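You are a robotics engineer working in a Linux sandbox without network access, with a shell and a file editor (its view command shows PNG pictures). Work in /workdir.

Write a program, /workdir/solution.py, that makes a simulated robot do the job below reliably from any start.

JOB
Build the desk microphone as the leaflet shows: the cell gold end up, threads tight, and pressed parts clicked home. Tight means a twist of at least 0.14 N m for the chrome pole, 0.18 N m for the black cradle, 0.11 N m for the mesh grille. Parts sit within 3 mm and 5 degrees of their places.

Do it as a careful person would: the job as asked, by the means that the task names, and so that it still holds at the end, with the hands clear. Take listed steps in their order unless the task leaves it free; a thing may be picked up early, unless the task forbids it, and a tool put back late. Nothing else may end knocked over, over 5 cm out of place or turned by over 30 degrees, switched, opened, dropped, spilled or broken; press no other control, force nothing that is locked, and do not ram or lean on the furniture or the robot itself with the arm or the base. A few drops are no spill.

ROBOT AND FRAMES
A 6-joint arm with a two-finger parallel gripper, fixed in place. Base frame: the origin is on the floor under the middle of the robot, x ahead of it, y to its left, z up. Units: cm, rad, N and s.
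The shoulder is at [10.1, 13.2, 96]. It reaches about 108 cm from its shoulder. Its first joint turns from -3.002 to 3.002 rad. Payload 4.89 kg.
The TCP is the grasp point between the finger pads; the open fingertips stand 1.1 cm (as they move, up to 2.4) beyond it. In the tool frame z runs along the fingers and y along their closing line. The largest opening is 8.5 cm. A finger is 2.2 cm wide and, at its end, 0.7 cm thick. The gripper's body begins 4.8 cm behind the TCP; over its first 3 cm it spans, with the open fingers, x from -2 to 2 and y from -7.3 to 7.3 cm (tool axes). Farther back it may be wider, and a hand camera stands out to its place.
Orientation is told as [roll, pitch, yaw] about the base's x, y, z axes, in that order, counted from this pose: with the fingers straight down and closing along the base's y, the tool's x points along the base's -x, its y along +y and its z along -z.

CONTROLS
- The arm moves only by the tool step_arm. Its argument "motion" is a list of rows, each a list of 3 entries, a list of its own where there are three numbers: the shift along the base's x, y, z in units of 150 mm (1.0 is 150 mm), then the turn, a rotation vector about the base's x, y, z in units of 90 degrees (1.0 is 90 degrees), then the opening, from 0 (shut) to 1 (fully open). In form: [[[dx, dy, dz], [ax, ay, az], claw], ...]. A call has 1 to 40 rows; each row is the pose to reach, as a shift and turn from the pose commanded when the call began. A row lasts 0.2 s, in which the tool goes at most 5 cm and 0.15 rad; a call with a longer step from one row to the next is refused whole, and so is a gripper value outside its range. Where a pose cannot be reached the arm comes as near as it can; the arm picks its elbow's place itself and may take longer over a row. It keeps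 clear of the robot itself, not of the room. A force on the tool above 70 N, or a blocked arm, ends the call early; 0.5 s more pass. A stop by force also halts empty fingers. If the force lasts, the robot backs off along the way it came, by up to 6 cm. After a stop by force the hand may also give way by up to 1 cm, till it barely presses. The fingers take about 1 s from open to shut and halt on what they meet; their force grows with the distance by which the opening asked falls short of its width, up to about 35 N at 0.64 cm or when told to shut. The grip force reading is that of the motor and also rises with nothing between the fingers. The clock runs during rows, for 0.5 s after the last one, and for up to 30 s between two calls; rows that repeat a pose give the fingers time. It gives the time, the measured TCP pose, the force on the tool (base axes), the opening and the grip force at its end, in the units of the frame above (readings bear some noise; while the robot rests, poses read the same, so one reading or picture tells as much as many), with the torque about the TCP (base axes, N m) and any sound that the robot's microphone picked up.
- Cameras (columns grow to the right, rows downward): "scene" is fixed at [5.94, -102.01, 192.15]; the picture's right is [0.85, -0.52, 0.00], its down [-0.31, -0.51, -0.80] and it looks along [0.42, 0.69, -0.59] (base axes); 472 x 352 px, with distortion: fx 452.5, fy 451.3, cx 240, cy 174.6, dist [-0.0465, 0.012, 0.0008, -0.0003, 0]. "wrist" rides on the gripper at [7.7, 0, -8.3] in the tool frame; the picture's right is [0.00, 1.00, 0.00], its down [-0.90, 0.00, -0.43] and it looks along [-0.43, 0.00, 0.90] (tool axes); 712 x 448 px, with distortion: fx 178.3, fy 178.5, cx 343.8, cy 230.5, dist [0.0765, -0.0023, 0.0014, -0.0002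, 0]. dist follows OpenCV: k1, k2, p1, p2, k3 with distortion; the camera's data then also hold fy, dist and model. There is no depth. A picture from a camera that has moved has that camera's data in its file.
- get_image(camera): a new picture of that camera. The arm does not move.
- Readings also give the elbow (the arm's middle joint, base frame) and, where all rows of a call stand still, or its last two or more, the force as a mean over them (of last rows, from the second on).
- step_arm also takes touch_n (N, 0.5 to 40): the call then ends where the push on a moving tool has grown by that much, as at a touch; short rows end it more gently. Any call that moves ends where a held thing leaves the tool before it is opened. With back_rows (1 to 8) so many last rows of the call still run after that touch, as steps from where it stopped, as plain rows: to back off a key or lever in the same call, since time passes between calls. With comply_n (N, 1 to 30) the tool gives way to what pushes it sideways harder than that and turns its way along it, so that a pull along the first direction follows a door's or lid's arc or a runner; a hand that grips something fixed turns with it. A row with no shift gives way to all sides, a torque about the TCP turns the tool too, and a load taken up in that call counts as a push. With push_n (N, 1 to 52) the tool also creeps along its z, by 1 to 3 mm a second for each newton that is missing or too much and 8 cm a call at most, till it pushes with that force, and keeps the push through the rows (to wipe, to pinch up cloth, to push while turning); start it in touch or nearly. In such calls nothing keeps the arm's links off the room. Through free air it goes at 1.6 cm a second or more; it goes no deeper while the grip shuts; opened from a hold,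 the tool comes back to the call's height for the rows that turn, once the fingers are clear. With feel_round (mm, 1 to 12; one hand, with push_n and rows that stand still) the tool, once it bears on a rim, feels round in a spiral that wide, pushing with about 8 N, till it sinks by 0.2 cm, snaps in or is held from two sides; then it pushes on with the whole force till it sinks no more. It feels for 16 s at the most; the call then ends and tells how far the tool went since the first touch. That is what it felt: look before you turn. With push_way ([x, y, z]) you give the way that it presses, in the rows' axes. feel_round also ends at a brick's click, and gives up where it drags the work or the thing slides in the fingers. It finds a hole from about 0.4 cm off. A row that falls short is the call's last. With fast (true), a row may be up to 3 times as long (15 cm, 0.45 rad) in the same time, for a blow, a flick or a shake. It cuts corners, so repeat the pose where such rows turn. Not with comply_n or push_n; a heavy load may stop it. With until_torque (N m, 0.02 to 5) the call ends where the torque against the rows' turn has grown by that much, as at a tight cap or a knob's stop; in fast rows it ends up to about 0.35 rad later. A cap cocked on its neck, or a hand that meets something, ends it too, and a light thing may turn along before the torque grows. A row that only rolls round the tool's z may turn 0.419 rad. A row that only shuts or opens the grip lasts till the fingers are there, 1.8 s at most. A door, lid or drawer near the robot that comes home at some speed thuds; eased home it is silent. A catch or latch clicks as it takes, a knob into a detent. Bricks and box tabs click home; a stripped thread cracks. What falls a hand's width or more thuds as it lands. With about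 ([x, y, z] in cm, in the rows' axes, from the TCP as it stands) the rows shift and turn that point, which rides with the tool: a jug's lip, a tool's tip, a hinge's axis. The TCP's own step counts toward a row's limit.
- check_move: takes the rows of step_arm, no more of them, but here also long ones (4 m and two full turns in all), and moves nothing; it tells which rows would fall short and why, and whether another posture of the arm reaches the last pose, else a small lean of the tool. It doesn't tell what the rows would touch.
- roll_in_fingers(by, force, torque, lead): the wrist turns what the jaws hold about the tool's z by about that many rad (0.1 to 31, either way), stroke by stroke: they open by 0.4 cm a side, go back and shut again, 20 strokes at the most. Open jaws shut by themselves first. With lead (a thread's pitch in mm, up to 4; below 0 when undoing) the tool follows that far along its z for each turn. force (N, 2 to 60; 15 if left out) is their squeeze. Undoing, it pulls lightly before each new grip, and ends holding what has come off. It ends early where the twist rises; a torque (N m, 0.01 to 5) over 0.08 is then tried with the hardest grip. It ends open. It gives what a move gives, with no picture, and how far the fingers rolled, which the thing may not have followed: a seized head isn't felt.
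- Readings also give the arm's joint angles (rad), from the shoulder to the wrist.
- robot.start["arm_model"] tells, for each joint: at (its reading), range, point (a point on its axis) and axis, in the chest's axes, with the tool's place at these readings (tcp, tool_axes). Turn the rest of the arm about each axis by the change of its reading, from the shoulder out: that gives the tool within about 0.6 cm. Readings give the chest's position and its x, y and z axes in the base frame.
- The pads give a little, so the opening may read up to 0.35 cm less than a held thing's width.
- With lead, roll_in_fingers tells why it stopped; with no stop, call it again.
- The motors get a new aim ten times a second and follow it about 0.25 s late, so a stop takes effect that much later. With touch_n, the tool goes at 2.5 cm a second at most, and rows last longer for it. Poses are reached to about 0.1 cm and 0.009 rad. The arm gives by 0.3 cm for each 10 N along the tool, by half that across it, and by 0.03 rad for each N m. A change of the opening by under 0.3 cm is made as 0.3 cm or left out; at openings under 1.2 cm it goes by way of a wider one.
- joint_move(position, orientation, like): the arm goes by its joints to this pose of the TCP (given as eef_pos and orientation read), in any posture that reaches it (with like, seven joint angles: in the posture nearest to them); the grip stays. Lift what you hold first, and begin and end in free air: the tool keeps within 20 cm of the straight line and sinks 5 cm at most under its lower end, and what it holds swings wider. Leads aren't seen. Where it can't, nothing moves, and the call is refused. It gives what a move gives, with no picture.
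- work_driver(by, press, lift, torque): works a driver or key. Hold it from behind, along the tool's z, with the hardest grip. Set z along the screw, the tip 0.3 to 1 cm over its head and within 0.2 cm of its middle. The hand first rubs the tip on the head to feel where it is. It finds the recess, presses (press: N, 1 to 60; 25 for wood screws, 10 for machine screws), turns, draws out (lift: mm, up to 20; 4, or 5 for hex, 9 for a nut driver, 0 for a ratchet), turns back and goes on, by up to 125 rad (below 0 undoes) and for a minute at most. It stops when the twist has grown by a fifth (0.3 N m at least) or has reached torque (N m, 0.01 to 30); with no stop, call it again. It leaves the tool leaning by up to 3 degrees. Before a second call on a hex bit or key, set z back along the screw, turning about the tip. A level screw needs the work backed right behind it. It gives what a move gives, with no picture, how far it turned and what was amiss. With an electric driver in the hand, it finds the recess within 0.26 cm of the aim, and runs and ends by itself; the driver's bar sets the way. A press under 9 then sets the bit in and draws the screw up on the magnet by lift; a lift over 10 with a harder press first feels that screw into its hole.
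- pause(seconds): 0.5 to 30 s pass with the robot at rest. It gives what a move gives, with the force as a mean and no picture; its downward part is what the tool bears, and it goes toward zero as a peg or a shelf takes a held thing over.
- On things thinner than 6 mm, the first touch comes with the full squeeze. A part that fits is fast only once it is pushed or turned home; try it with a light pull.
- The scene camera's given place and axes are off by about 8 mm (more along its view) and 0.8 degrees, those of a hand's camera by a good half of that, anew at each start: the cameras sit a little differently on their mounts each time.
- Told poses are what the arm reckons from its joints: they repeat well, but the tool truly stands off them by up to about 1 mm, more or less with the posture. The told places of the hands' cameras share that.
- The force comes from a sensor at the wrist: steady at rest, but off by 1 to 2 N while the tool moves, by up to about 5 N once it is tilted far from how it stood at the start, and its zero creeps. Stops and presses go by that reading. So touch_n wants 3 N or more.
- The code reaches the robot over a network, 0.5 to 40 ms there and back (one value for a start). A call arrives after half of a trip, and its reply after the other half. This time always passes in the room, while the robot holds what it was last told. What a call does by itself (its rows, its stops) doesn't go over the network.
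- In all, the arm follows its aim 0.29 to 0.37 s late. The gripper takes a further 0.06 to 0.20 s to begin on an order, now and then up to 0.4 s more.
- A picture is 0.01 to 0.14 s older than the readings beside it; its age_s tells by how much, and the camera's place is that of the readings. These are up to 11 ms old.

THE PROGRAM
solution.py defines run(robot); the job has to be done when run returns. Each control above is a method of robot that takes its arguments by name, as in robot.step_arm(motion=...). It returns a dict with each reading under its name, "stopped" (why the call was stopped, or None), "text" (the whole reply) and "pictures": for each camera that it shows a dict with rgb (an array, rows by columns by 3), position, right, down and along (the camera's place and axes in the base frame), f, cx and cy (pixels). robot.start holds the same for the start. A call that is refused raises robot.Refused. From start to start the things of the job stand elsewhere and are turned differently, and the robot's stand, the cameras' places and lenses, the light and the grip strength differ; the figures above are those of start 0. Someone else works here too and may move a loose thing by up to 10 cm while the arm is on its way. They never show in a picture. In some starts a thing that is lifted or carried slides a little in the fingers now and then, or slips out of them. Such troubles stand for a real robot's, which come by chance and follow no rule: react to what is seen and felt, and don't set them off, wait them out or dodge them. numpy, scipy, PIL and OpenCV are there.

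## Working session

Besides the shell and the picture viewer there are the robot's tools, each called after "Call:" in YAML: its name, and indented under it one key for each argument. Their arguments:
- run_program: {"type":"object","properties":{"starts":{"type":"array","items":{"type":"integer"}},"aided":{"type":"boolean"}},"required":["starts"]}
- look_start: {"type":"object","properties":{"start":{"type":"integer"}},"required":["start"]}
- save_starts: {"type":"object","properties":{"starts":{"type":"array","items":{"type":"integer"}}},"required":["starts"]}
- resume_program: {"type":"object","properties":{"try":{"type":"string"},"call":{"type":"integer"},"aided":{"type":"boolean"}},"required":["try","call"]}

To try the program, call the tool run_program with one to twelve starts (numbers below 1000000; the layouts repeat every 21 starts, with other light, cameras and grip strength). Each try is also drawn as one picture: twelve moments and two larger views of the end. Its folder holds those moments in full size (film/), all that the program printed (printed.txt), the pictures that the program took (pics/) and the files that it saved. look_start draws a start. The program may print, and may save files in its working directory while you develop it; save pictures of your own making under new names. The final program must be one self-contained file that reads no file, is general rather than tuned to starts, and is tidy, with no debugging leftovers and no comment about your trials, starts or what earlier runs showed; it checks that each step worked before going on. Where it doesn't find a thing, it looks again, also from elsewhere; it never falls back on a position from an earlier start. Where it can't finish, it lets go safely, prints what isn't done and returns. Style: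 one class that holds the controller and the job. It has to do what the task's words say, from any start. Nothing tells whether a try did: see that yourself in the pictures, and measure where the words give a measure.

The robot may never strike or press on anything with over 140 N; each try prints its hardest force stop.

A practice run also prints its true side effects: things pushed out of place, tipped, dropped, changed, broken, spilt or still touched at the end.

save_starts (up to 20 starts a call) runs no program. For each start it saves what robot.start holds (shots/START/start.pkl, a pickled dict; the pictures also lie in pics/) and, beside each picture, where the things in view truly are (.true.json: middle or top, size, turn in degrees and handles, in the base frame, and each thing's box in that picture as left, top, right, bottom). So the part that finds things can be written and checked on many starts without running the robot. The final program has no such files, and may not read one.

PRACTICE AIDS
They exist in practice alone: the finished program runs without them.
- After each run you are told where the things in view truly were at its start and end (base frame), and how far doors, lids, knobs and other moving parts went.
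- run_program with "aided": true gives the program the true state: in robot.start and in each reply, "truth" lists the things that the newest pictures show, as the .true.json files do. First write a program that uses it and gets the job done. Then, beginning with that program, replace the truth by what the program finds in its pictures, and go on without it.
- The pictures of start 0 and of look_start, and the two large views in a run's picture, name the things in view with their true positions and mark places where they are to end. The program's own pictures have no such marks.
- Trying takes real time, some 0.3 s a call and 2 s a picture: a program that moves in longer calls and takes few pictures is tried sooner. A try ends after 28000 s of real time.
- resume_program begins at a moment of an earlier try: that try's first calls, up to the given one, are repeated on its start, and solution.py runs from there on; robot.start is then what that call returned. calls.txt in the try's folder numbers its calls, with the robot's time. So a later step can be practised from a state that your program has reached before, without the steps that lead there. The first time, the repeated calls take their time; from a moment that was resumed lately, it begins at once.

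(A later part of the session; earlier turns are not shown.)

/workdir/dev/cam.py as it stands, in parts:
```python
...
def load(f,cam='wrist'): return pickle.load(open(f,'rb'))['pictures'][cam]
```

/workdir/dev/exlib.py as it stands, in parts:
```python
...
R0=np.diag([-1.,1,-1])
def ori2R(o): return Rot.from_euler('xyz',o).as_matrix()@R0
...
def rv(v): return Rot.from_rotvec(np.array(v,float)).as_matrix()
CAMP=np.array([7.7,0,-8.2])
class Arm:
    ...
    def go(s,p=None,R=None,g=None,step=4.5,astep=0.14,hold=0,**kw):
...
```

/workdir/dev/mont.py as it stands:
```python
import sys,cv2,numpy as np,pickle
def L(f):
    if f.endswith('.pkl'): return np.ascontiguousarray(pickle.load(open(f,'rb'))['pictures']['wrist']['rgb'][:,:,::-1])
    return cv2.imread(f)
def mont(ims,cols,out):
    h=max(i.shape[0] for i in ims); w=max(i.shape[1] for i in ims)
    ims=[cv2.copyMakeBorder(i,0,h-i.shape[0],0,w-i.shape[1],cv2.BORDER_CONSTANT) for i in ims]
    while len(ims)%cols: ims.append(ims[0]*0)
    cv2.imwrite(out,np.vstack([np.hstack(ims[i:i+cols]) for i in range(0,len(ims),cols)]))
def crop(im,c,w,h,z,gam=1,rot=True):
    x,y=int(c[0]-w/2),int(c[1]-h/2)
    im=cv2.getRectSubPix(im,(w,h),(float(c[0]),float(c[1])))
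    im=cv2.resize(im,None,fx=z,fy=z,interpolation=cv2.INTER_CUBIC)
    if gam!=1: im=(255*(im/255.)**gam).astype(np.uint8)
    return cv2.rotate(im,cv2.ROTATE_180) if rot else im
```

View /workdir/pics/a.png

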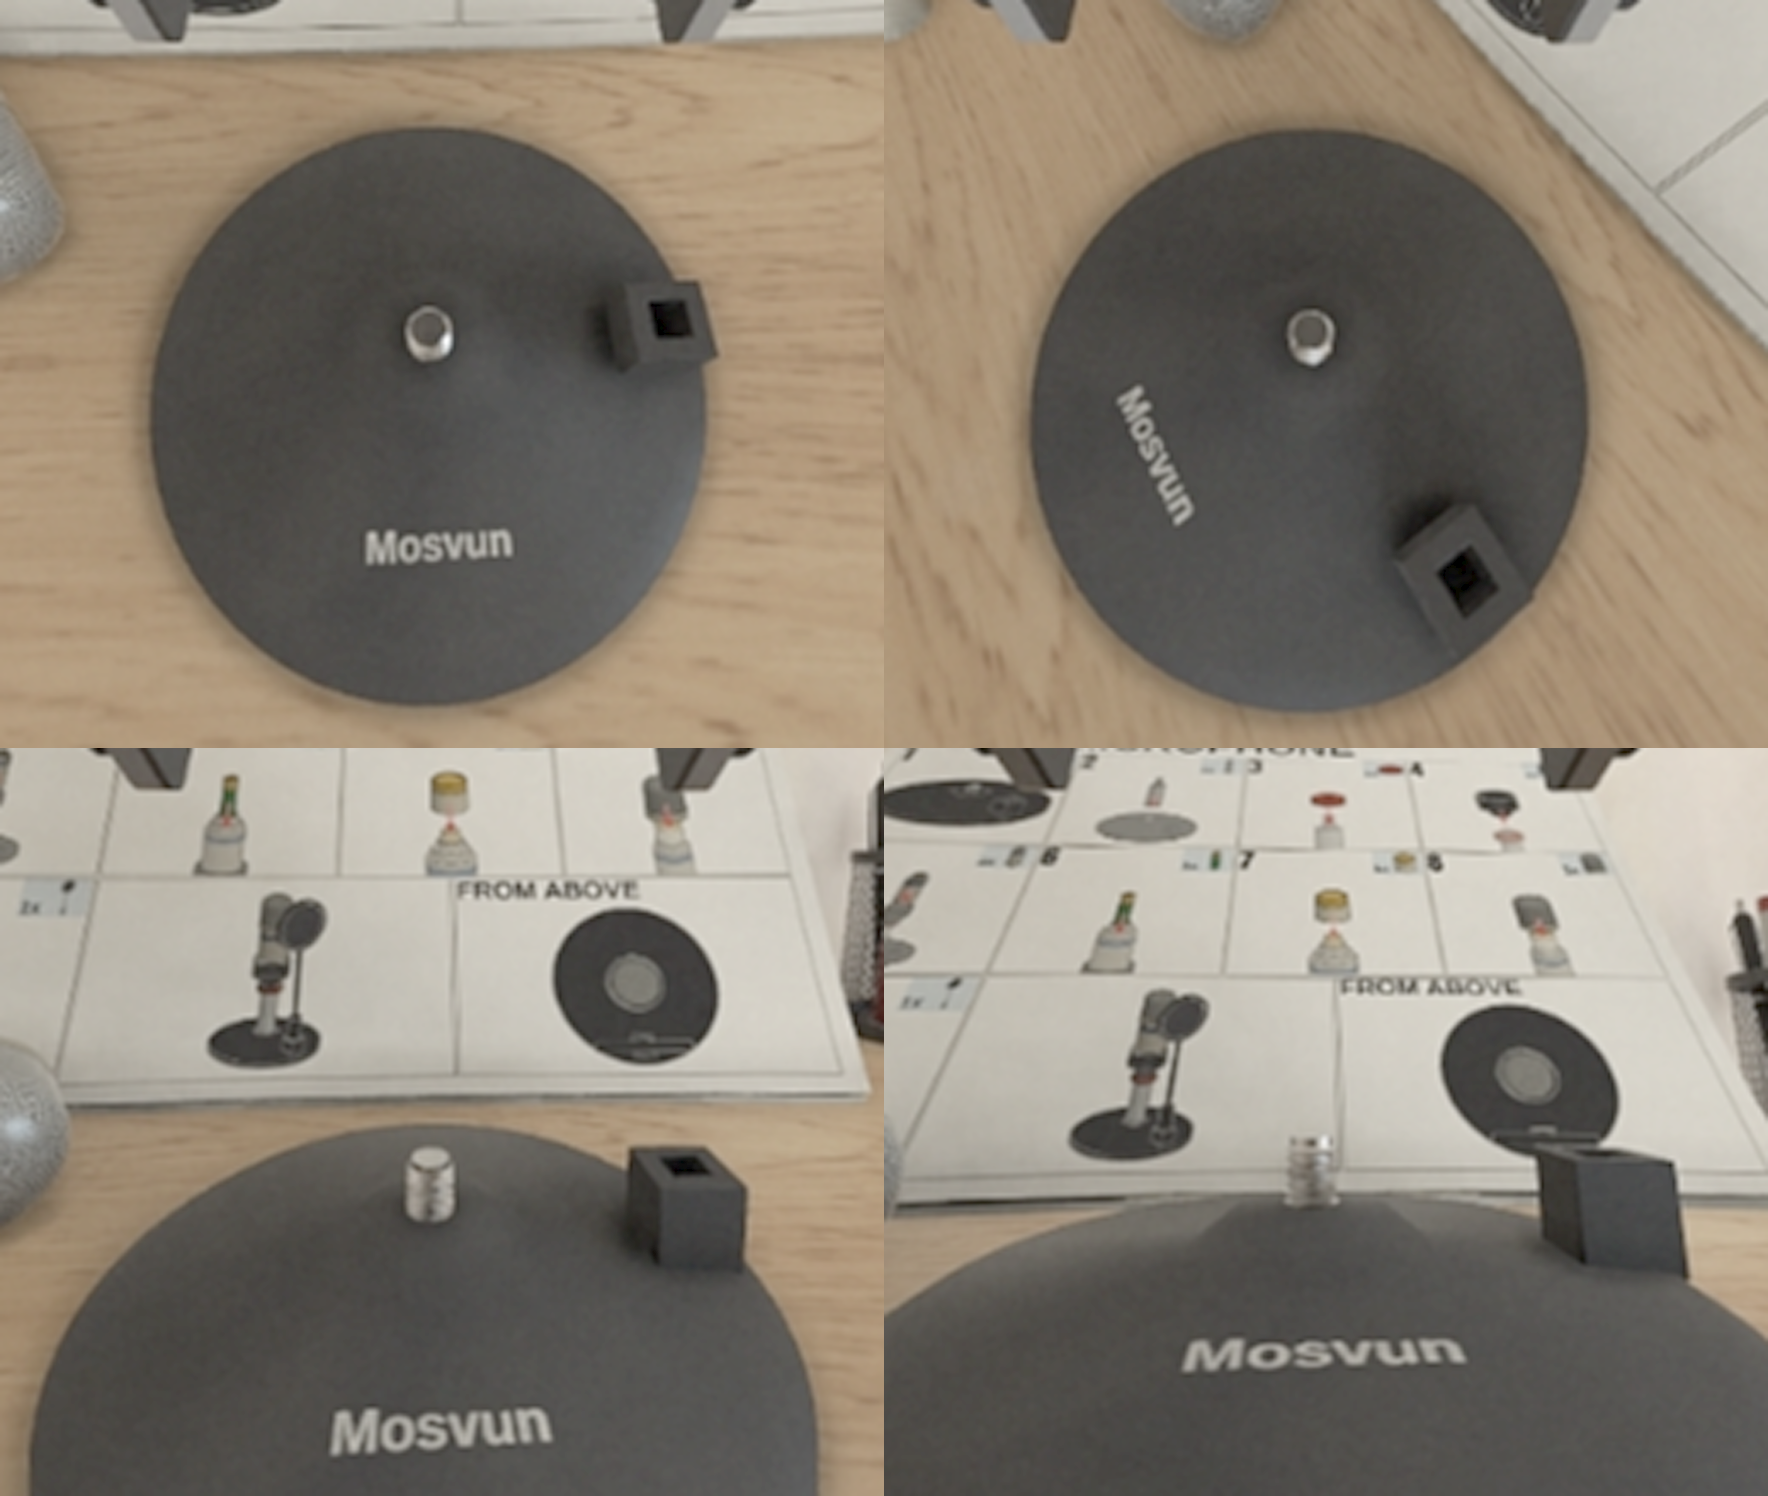

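View /workdir/pics/b.png

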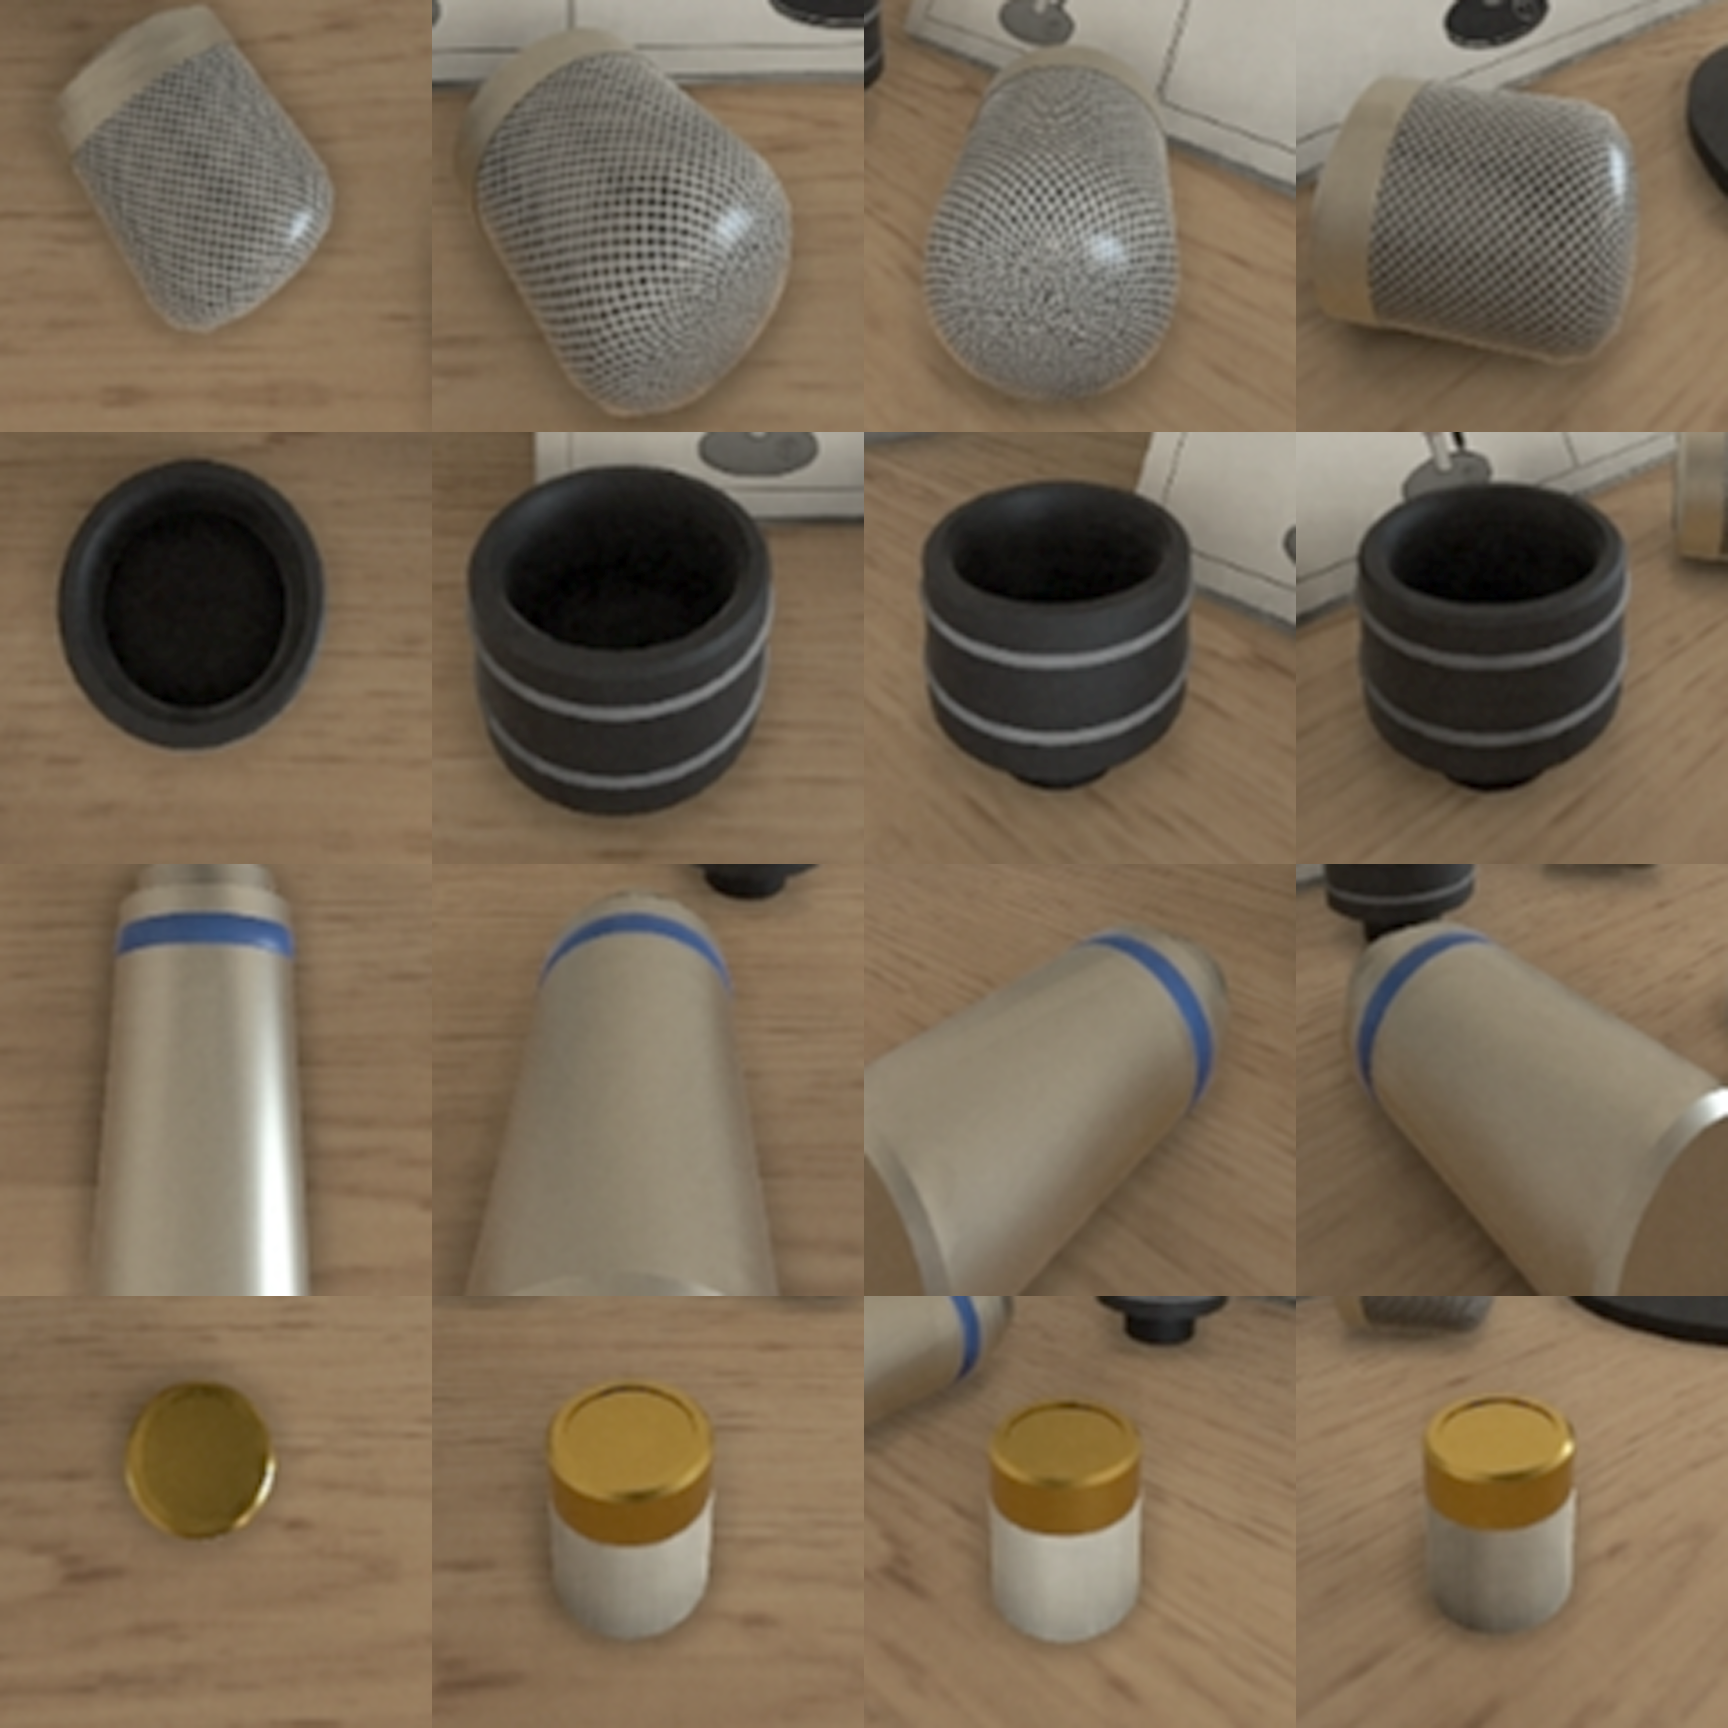

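```bash
cd /workdir; python3 - <<'E'
import sys; sys.path.insert(0,'dev')
from mont import *
d='runs/005_start2/'
mont([crop(L(d+n+'.pkl'),(344,224),400,448,1.5,0.75) for n in ('cell_obl','block','shield','shield2','shield3','ring')],3,'pics/a.png')
E
```

```text
(no output)
```

View /workdir/pics/a.png

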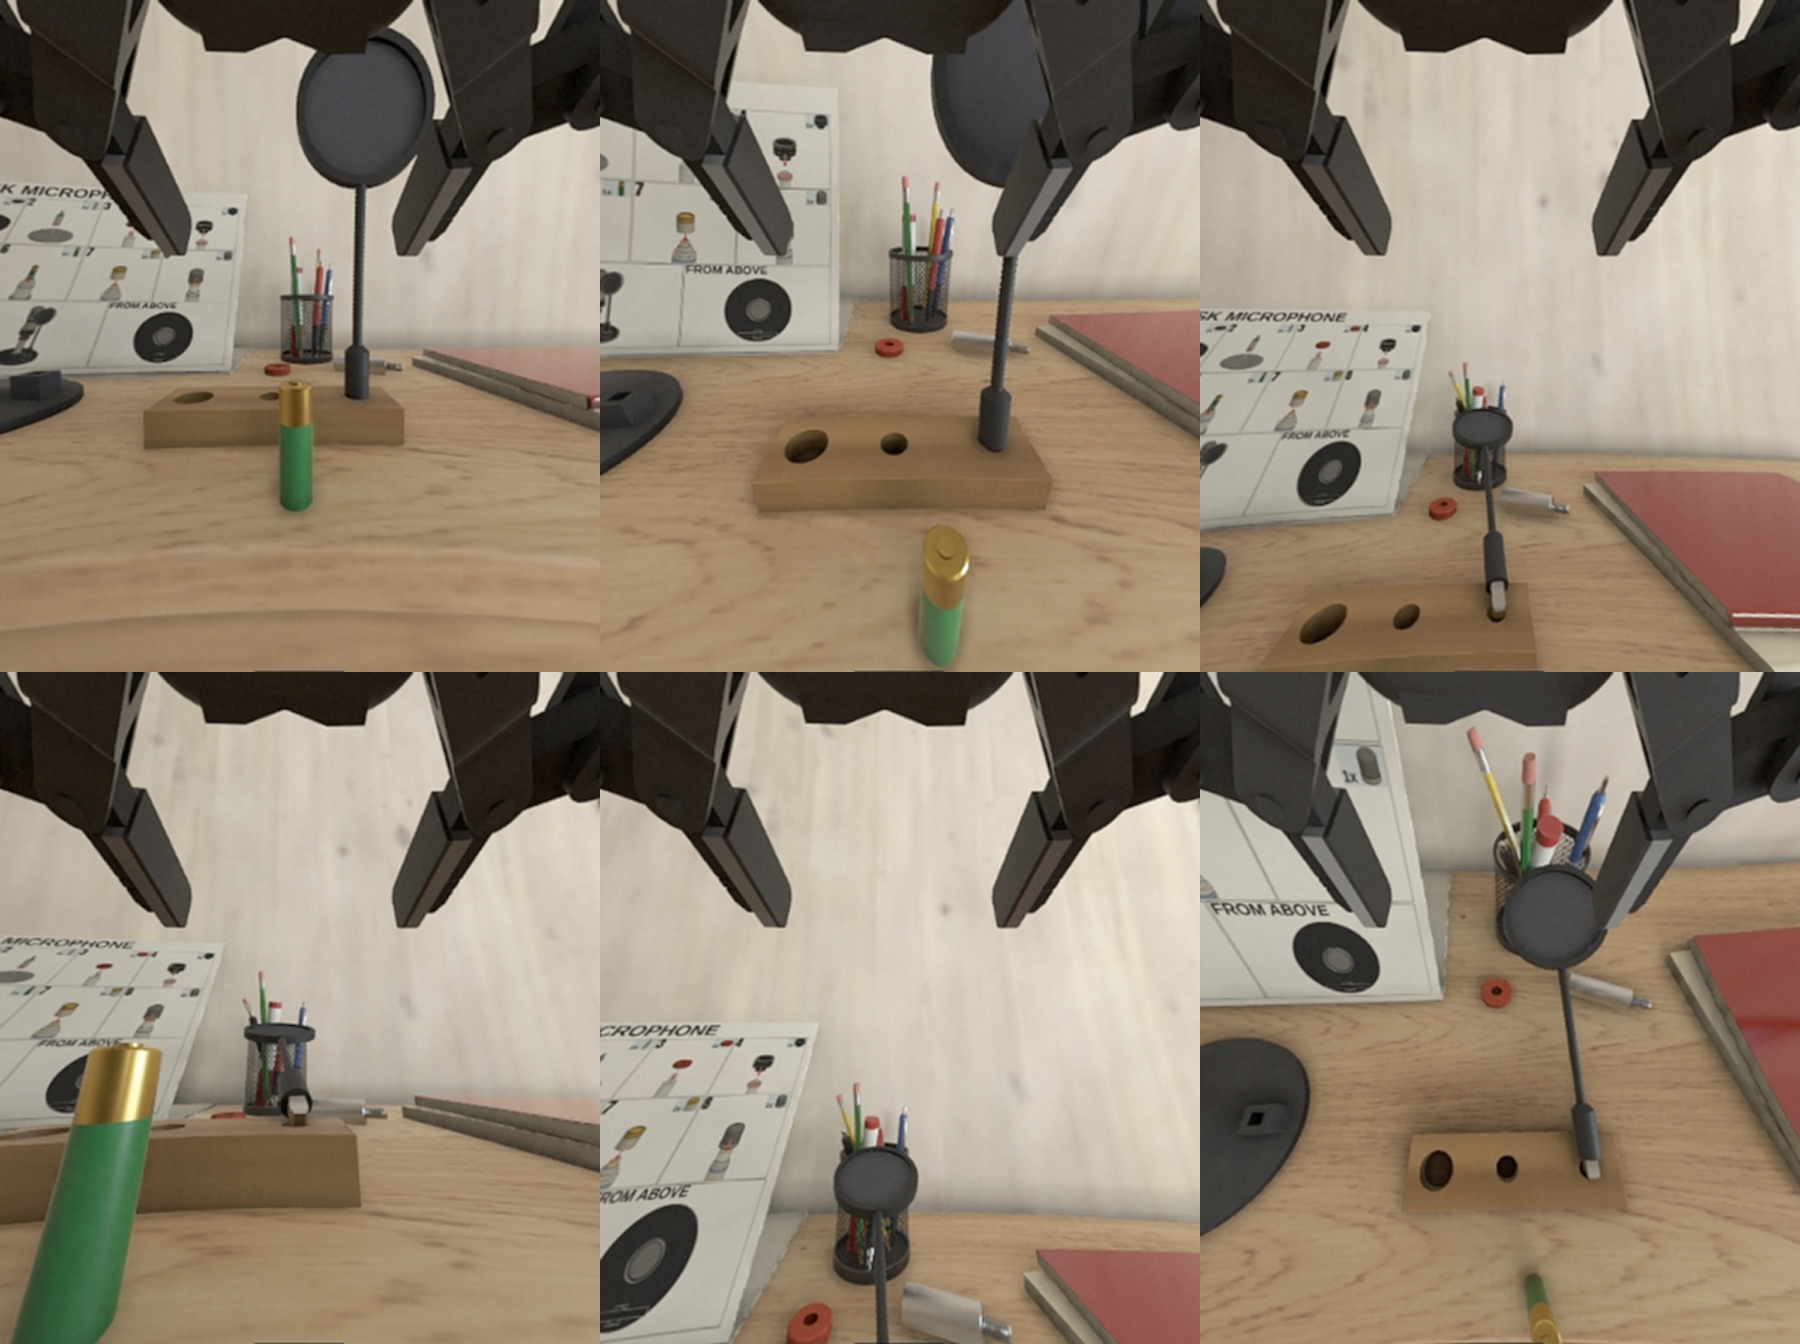

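View /workdir/runs/005_start2/film.png

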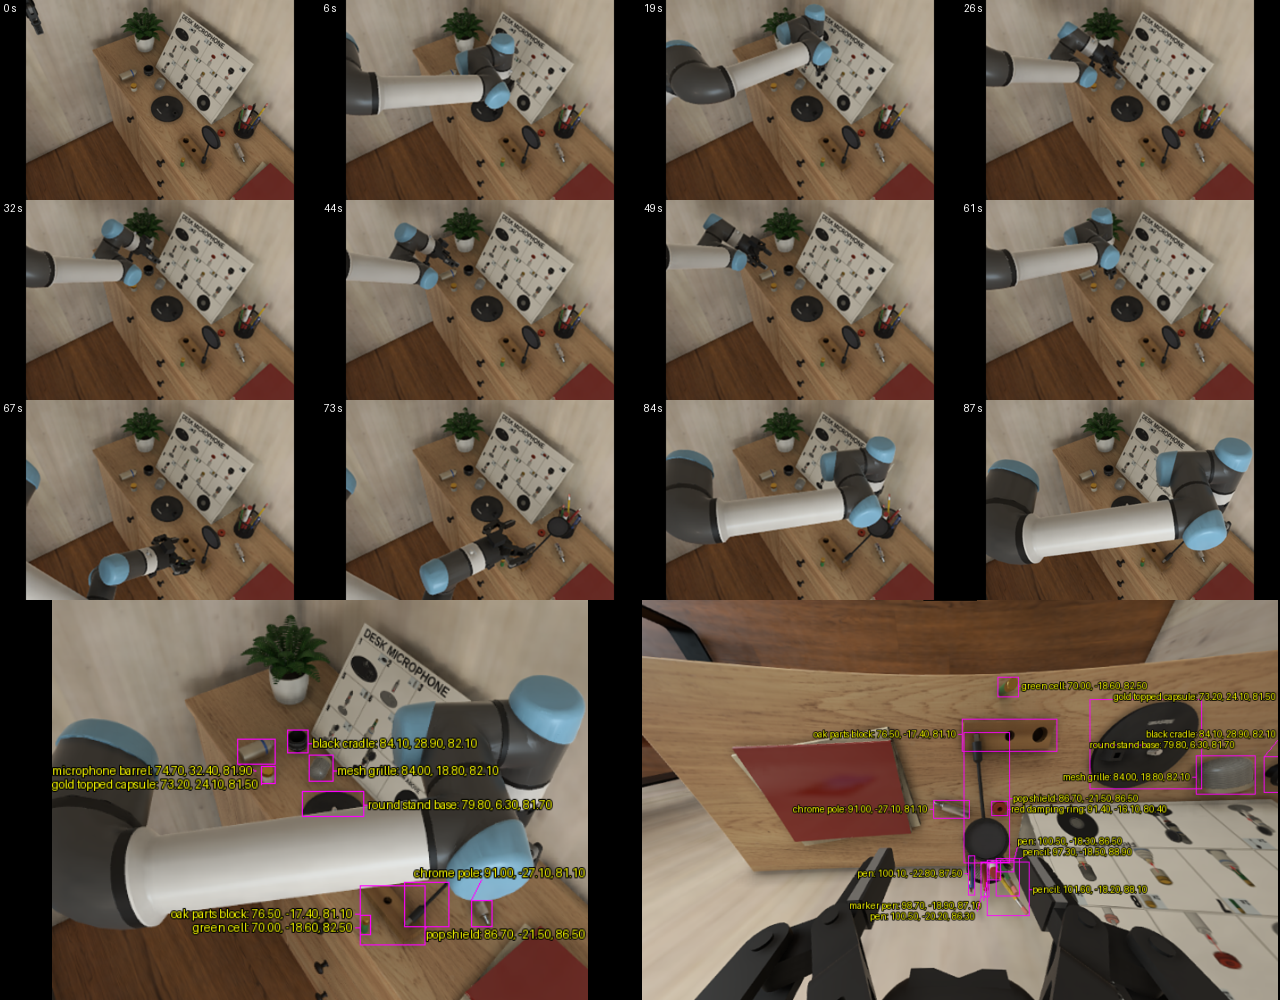

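```bash
cd /workdir; python3 - <<'E'
import pickle, numpy as np
np.set_printoptions(precision=3,suppress=True,linewidth=160)
for s in range(0,40):
    st=pickle.load(open(f'shots/{s}/start.pkl','rb'))
    m=st['arm_model']; P=np.array(m['point']); A=np.array(m['axis']); n=A[1]
    sc=st['pictures']['scene']; t=(83-sc['position'][2])/sc['along'][2]; aim=sc['position']+t*sc['along']
    import json
    T={t['name']:t for t in json.load(open(f'shots/{s}/pics/000_scene.true.json'))['things']}
    b=np.array(T['round stand base']['centre'])
    def pl(v): return v-n*(v@n)
    print(s,'aim',aim[:2],'base',b[:2], 'ang',np.degrees(np.arctan2(aim[1],aim[0]-6)-np.arctan2(b[1],b[0]-6)).round(0),'lat',(P[1:]-P[0])@n,np.linalg.norm(pl(P[3]-P[1])).round(2),np.linalg.norm(pl(P[4]-P[3])).round(2),((P[5]-P[6])@A[5]).round(2),((m['tcp']-P[5])@A[6]).round(2))
E
```

```text
0 aim [83.497 23.883] base [78.6 12.9] ang 7.0 lat [13.802 13.802  0.701  0.706 13.398 13.403] 42.5 39.2 10.0 24.21
1 aim [80.133 13.288] base [82.6 10. ] ang 3.0 lat [13.801 13.801  0.699  0.702 13.407 13.403] 42.5 39.2 10.0 24.21
2 aim [79.813 11.36 ] base [79.8  6.3] ang 4.0 lat [13.8   13.8    0.695  0.696 13.4   13.405] 42.5 39.2 10.0 24.2
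3 aim [82.815 -9.45 ] base [78.6 15.8] ang -19.0 lat [13.798 13.798  0.704  0.699 13.401 13.4  ] 42.5 39.2 10.01 24.2
4 aim [85.01  11.366] base [84.7 16.6] ang -4.0 lat [13.801 13.801  0.701  0.698 13.404 13.407] 42.5 39.2 10.0 24.21
5 aim [82.22  19.059] base [83.  17.3] ang 1.0 lat [13.8   13.8    0.696  0.698 13.401 13.403] 42.5 39.2 10.01 24.2
6 aim [95.349 32.1  ] base [79.7 20.7] ang 4.0 lat [13.799 13.799  0.697  0.7   13.396 13.399] 42.5 39.21 10.0 24.21
7 aim [86.766  5.59 ] base [88.  11.9] ang -4.0 lat [13.8   13.8    0.702  0.698 13.4   13.386] 42.5 39.19 10.0 24.21
8 aim [73.801 -5.725] base [79.6  3.2] ang -7.0 lat [13.798 13.798  0.702  0.696 13.404 13.382] 42.5 39.2 10.0 24.2
9 aim [73.695 12.985] base [84.4 10. ] ang 4.0 lat [13.796 13.796  0.701  0.699 13.402 13.401] 42.5 39.2 10.01 24.21
10 aim [79.768  2.109] base [81.7 15.3] ang -10.0 lat [13.796 13.796  0.7    0.705 13.401 13.395] 42.5 39.19 10.0 24.2
11 aim [74.643  9.022] base [78.2 10.6] ang -1.0 lat [13.797 13.797  0.702  0.696 13.397 13.413] 42.5 39.2 10.01 24.2
12 aim [69.462 12.372] base [78.8  9.8] ang 3.0 lat [13.798 13.798  0.701  0.705 13.399 13.404] 42.5 39.2 9.99 24.21
13 aim [71.103 21.269] base [80.4 16.4] ang 6.0 lat [13.803 13.803  0.699  0.7   13.396 13.41 ] 42.5 39.2 10.0 24.21
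14 aim [93.907 22.657] base [83.   7.5] ang 9.0 lat [13.801 13.801  0.703  0.702 13.402 13.395] 42.5 39.2 10.01 24.21
15 aim [83.027 -1.526] base [80.9  6.4] ang -6.0 lat [13.802 13.802  0.697  0.699 13.402 13.402] 42.5 39.2 10.0 24.21
16 aim [87.693 26.593] base [89.   5.5] ang 14.0 lat [13.801 13.801  0.704  0.702 13.405 13.414] 42.5 39.2 10.0 24.2
17 aim [47.035 51.348] base [47.6 63.9] ang -6.0 lat [13.801 13.801  0.701  0.701 13.403 13.406] 42.5 39.2 10.0 24.2
18 aim [83.492 11.037] base [89.  12.6] ang -1.0 lat [13.803 13.803  0.7    0.697 13.402 13.408] 42.5 39.2 10.0 24.21
19 aim [86.091  6.051] base [89.6 11. ] ang -3.0 lat [13.798 13.798  0.696  0.702 13.401 13.404] 42.5 39.2 10.0 24.21
20 aim [70.075 11.698] base [80.2 16.9] ang -2.0 lat [13.796 13.796  0.697  0.701 13.397 13.404] 42.5 39.19 10.01 24.2
21 aim [69.565  0.602] base [78.6 12.9] ang -10.0 lat [13.8   13.8    0.698  0.703 13.406 13.401] 42.5 39.21 10.0 24.2
22 aim [78.779 -1.873] base [82.6 10. ] ang -9.0 lat [13.803 13.803  0.701  0.704 13.399 13.397] 42.5 39.21 10.0 24.21
23 aim [87.139 15.273] base [79.8  6.3] ang 6.0 lat [13.8   13.8    0.698  0.7   13.4   13.4  ] 42.5 39.21 10.0 24.21
24 aim [73.925  4.866] base [78.6 15.8] ang -8.0 lat [13.803 13.803  0.696  0.701 13.397 13.397] 42.5 39.19 10.0 24.2
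25 aim [80.018 10.054] base [84.7 16.6] ang -4.0 lat [13.796 13.796  0.704  0.701 13.398 13.386] 42.5 39.2 9.99 24.2
26 aim [79.629  9.923] base [83.  17.3] ang -5.0 lat [13.798 13.798  0.7    0.703 13.405 13.407] 42.5 39.2 10.01 24.2
27 aim [79.471  5.743] base [79.7 20.7] ang -11.0 lat [13.799 13.799  0.699  0.702 13.403 13.392] 42.5 39.2 10.0 24.21
28 aim [89.227  3.532] base [88.  11.9] ang -6.0 lat [13.8   13.8    0.699  0.703 13.399 13.409] 42.5 39.2 10.0 24.2
29 aim [ 81.09  -17.313] base [79.6  3.2] ang -15.0 lat [13.797 13.797  0.698  0.7   13.396 13.407] 42.5 39.21 10.0 24.2
30 aim [80.986  8.066] base [84.4 10. ] ang -1.0 lat [13.805 13.805  0.702  0.702 13.397 13.397] 42.5 39.2 10.0 24.21
31 aim [82.253  1.168] base [81.7 15.3] ang -11.0 lat [13.803 13.803  0.699  0.7   13.403 13.402] 42.5 39.19 10.0 24.2
32 aim [75.148  9.338] base [78.2 10.6] ang -1.0 lat [13.795 13.795  0.699  0.694 13.401 13.402] 42.5 39.2 10.0 24.2
33 aim [71.277 13.065] base [78.8  9.8] ang 4.0 lat [13.793 13.793  0.703  0.697 13.396 13.402] 42.5 39.2 10.0 24.21
34 aim [77.066 11.087] base [80.4 16.4] ang -4.0 lat [13.799 13.799  0.697  0.703 13.406 13.414] 42.5 39.2 10.0 24.2
35 aim [79.402  6.664] base [83.   7.4] ang -0.0 lat [13.804 13.804  0.694  0.698 13.404 13.397] 42.5 39.2 10.0 24.21
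36 aim [89.114 -3.623] base [80.9  6.4] ang -7.0 lat [13.795 13.795  0.701  0.706 13.405 13.397] 42.5 39.2 9.99 24.2
37 aim [84.694 -4.999] base [89.   5.5] ang -7.0 lat [13.799 13.799  0.704  0.695 13.4   13.394] 42.5 39.19 10.01 24.2
38 aim [46.314 50.971] base [47.6 63.9] ang -5.0 lat [13.799 13.799  0.698  0.698 13.401 13.403] 42.5 39.2 10.0 24.2
39 aim [84.207 10.584] base [89.  12.6] ang -1.0 lat [13.796 13.796  0.7    0.704 13.4   13.399] 42.5 39.21 10.0 24.2
```

```bash
cd /workdir; cat > dev/kin.py <<'E'
import numpy as np
SH=np.array([6.,0,96.]); UP,FORE,SIDE,LINK,HAND=42.5,39.2,13.4,10.0,24.2
def ik(p,R):
    p=np.atleast_2d(p); R=R.reshape(-1,3,3); z=R[:,:,2]
    W=p-HAND*z-SH
    rho=np.hypot(W[:,0],W[:,1])
    q1=np.arctan2(W[:,1],W[:,0])-np.arcsin(np.clip(SIDE/rho,-1,1))
    e=np.stack([np.cos(q1),np.sin(q1),0*q1],1); n=np.stack([-np.sin(q1),np.cos(q1),0*q1],1)
    u=np.cross(z,n); u/=np.linalg.norm(u,axis=1,keepdims=True)
    W1=W-LINK*u; a=(W1*e).sum(1); h=W1[:,2]; d=np.hypot(a,h)
    c=np.clip((d*d-UP**2-FORE**2)/(2*UP*FORE),-1,1); q3=np.arccos(c)
    q2=np.arctan2(a,h)-np.arctan2(FORE*np.sin(q3),UP+FORE*c)
    q4=q2+q3-np.arctan2((u*e).sum(1),u[:,2])+np.pi/2
    q5=np.arccos((z*n).sum(1))
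    q6=np.arctan2((R[:,:,1]*u).sum(1),-(R[:,:,0]*u).sum(1))
    return np.stack([q1,q2,q3,q4,q5,q6],1),d
E
python3 - <<'E'
import sys; sys.path.insert(0,'dev')
from kin import *; from exlib import *
np.set_printoptions(precision=3,suppress=True)
for s in (0,1,17):
    st=pickle.load(open(f'shots/{s}/start.pkl','rb'))
    print(ik(np.array(st['eef_pos']),ori2R(st['orientation'])),st['joint angles'])
E
cat > dev/rec.py <<'E'
import pickle, time
class Rec:
    """dev only: logs every reply"""
    def __init__(s,r):
        s.r=r; s.start=r.start; s.Refused=r.Refused; s.log=[('start',{},r.start)]
    def __getattr__(s,n):
        f=getattr(s.r,n)
        def g(**kw):
            o=f(**kw); s.log.append((n,kw,o)); return o
        return g
    def save(s): pickle.dump(s.log,open('log.pkl','wb'))
E
cat > dev/ex3.py <<'E'
def run(robot):
    robot=Rec(robot); a=Arm(robot)
    sc=robot.start['pictures']['scene']; aim=sc['position']+(83-sc['position'][2])/sc['along'][2]*sc['along']
    b=np.arctan2(aim[1],aim[0]-6)
    a.go([6+55*np.cos(b),55*np.sin(b),122],rv([0,0,b])@rv([0,-0.45,0])@R0,1)
    r=robot.get_image(camera='wrist')
    T={t['name']:t for t in r['truth']}
    def view(c,yaw,pitch,roll=0):
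        R=Z@rv([0,0,np.radians(yaw)])@rv([0,-np.radians(pitch),0])@rv([np.radians(roll),0,0])@R0
        cp=np.array([L[0],L[1],0])+Z@np.array(c,float); p=cp-R@CAMP
        while ik(p,R)[1][0]>80: p=p-np.array([p[0]-6,p[1],0])/np.hypot(p[0]-6,p[1])
        a.go(p,R); return robot.get_image(camera='wrist')
    if 'leaflet' not in T:
        print('no leaflet',T.keys())
        a.go(a.p+[0,0,-5],rv([0,0,b])@rv([0,-0.9,0])@R0)
        r=robot.get_image(camera='wrist'); T={t['name']:t for t in r['truth']}
    L=T['leaflet']['centre']; Z=rv([0,0,np.radians(T['leaflet']['yaw']+90)])
    print(T['leaflet'])
    view((-48,6,108),0,45)
    view((-32,32,118),-10,15)
    view((-24,34,118),-70,0)
    view((-32,5,118),0,15)
    view((-32,-28,118),10,15)
    view((-24,-36,118),70,0)
    view((-26,-15,118),0,0)
    view((-26,22,114),0,-5)
    robot.save()
E
cat dev/exlib.py dev/kin.py dev/rec.py dev/ex3.py > solution.py
```

```text
(array([[-0.304,  0.048,  1.59 ,  1.638,  1.571, -0.304]]), array([57.251])) [-0.304, 0.047, 0.0, 1.59, 1.639, 1.571, -0.304]
(array([[ 0.379, -0.281,  1.751,  1.47 ,  1.571,  0.38 ]]), array([52.407])) [0.379, -0.281, 0.0, 1.751, 1.47, 1.571, 0.38]
(array([[ 1.184, -0.105,  1.563,  1.458,  1.571,  1.184]]), array([58.056])) [1.183, -0.105, 0.0, 1.562, 1.457, 1.571, 1.183]
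```

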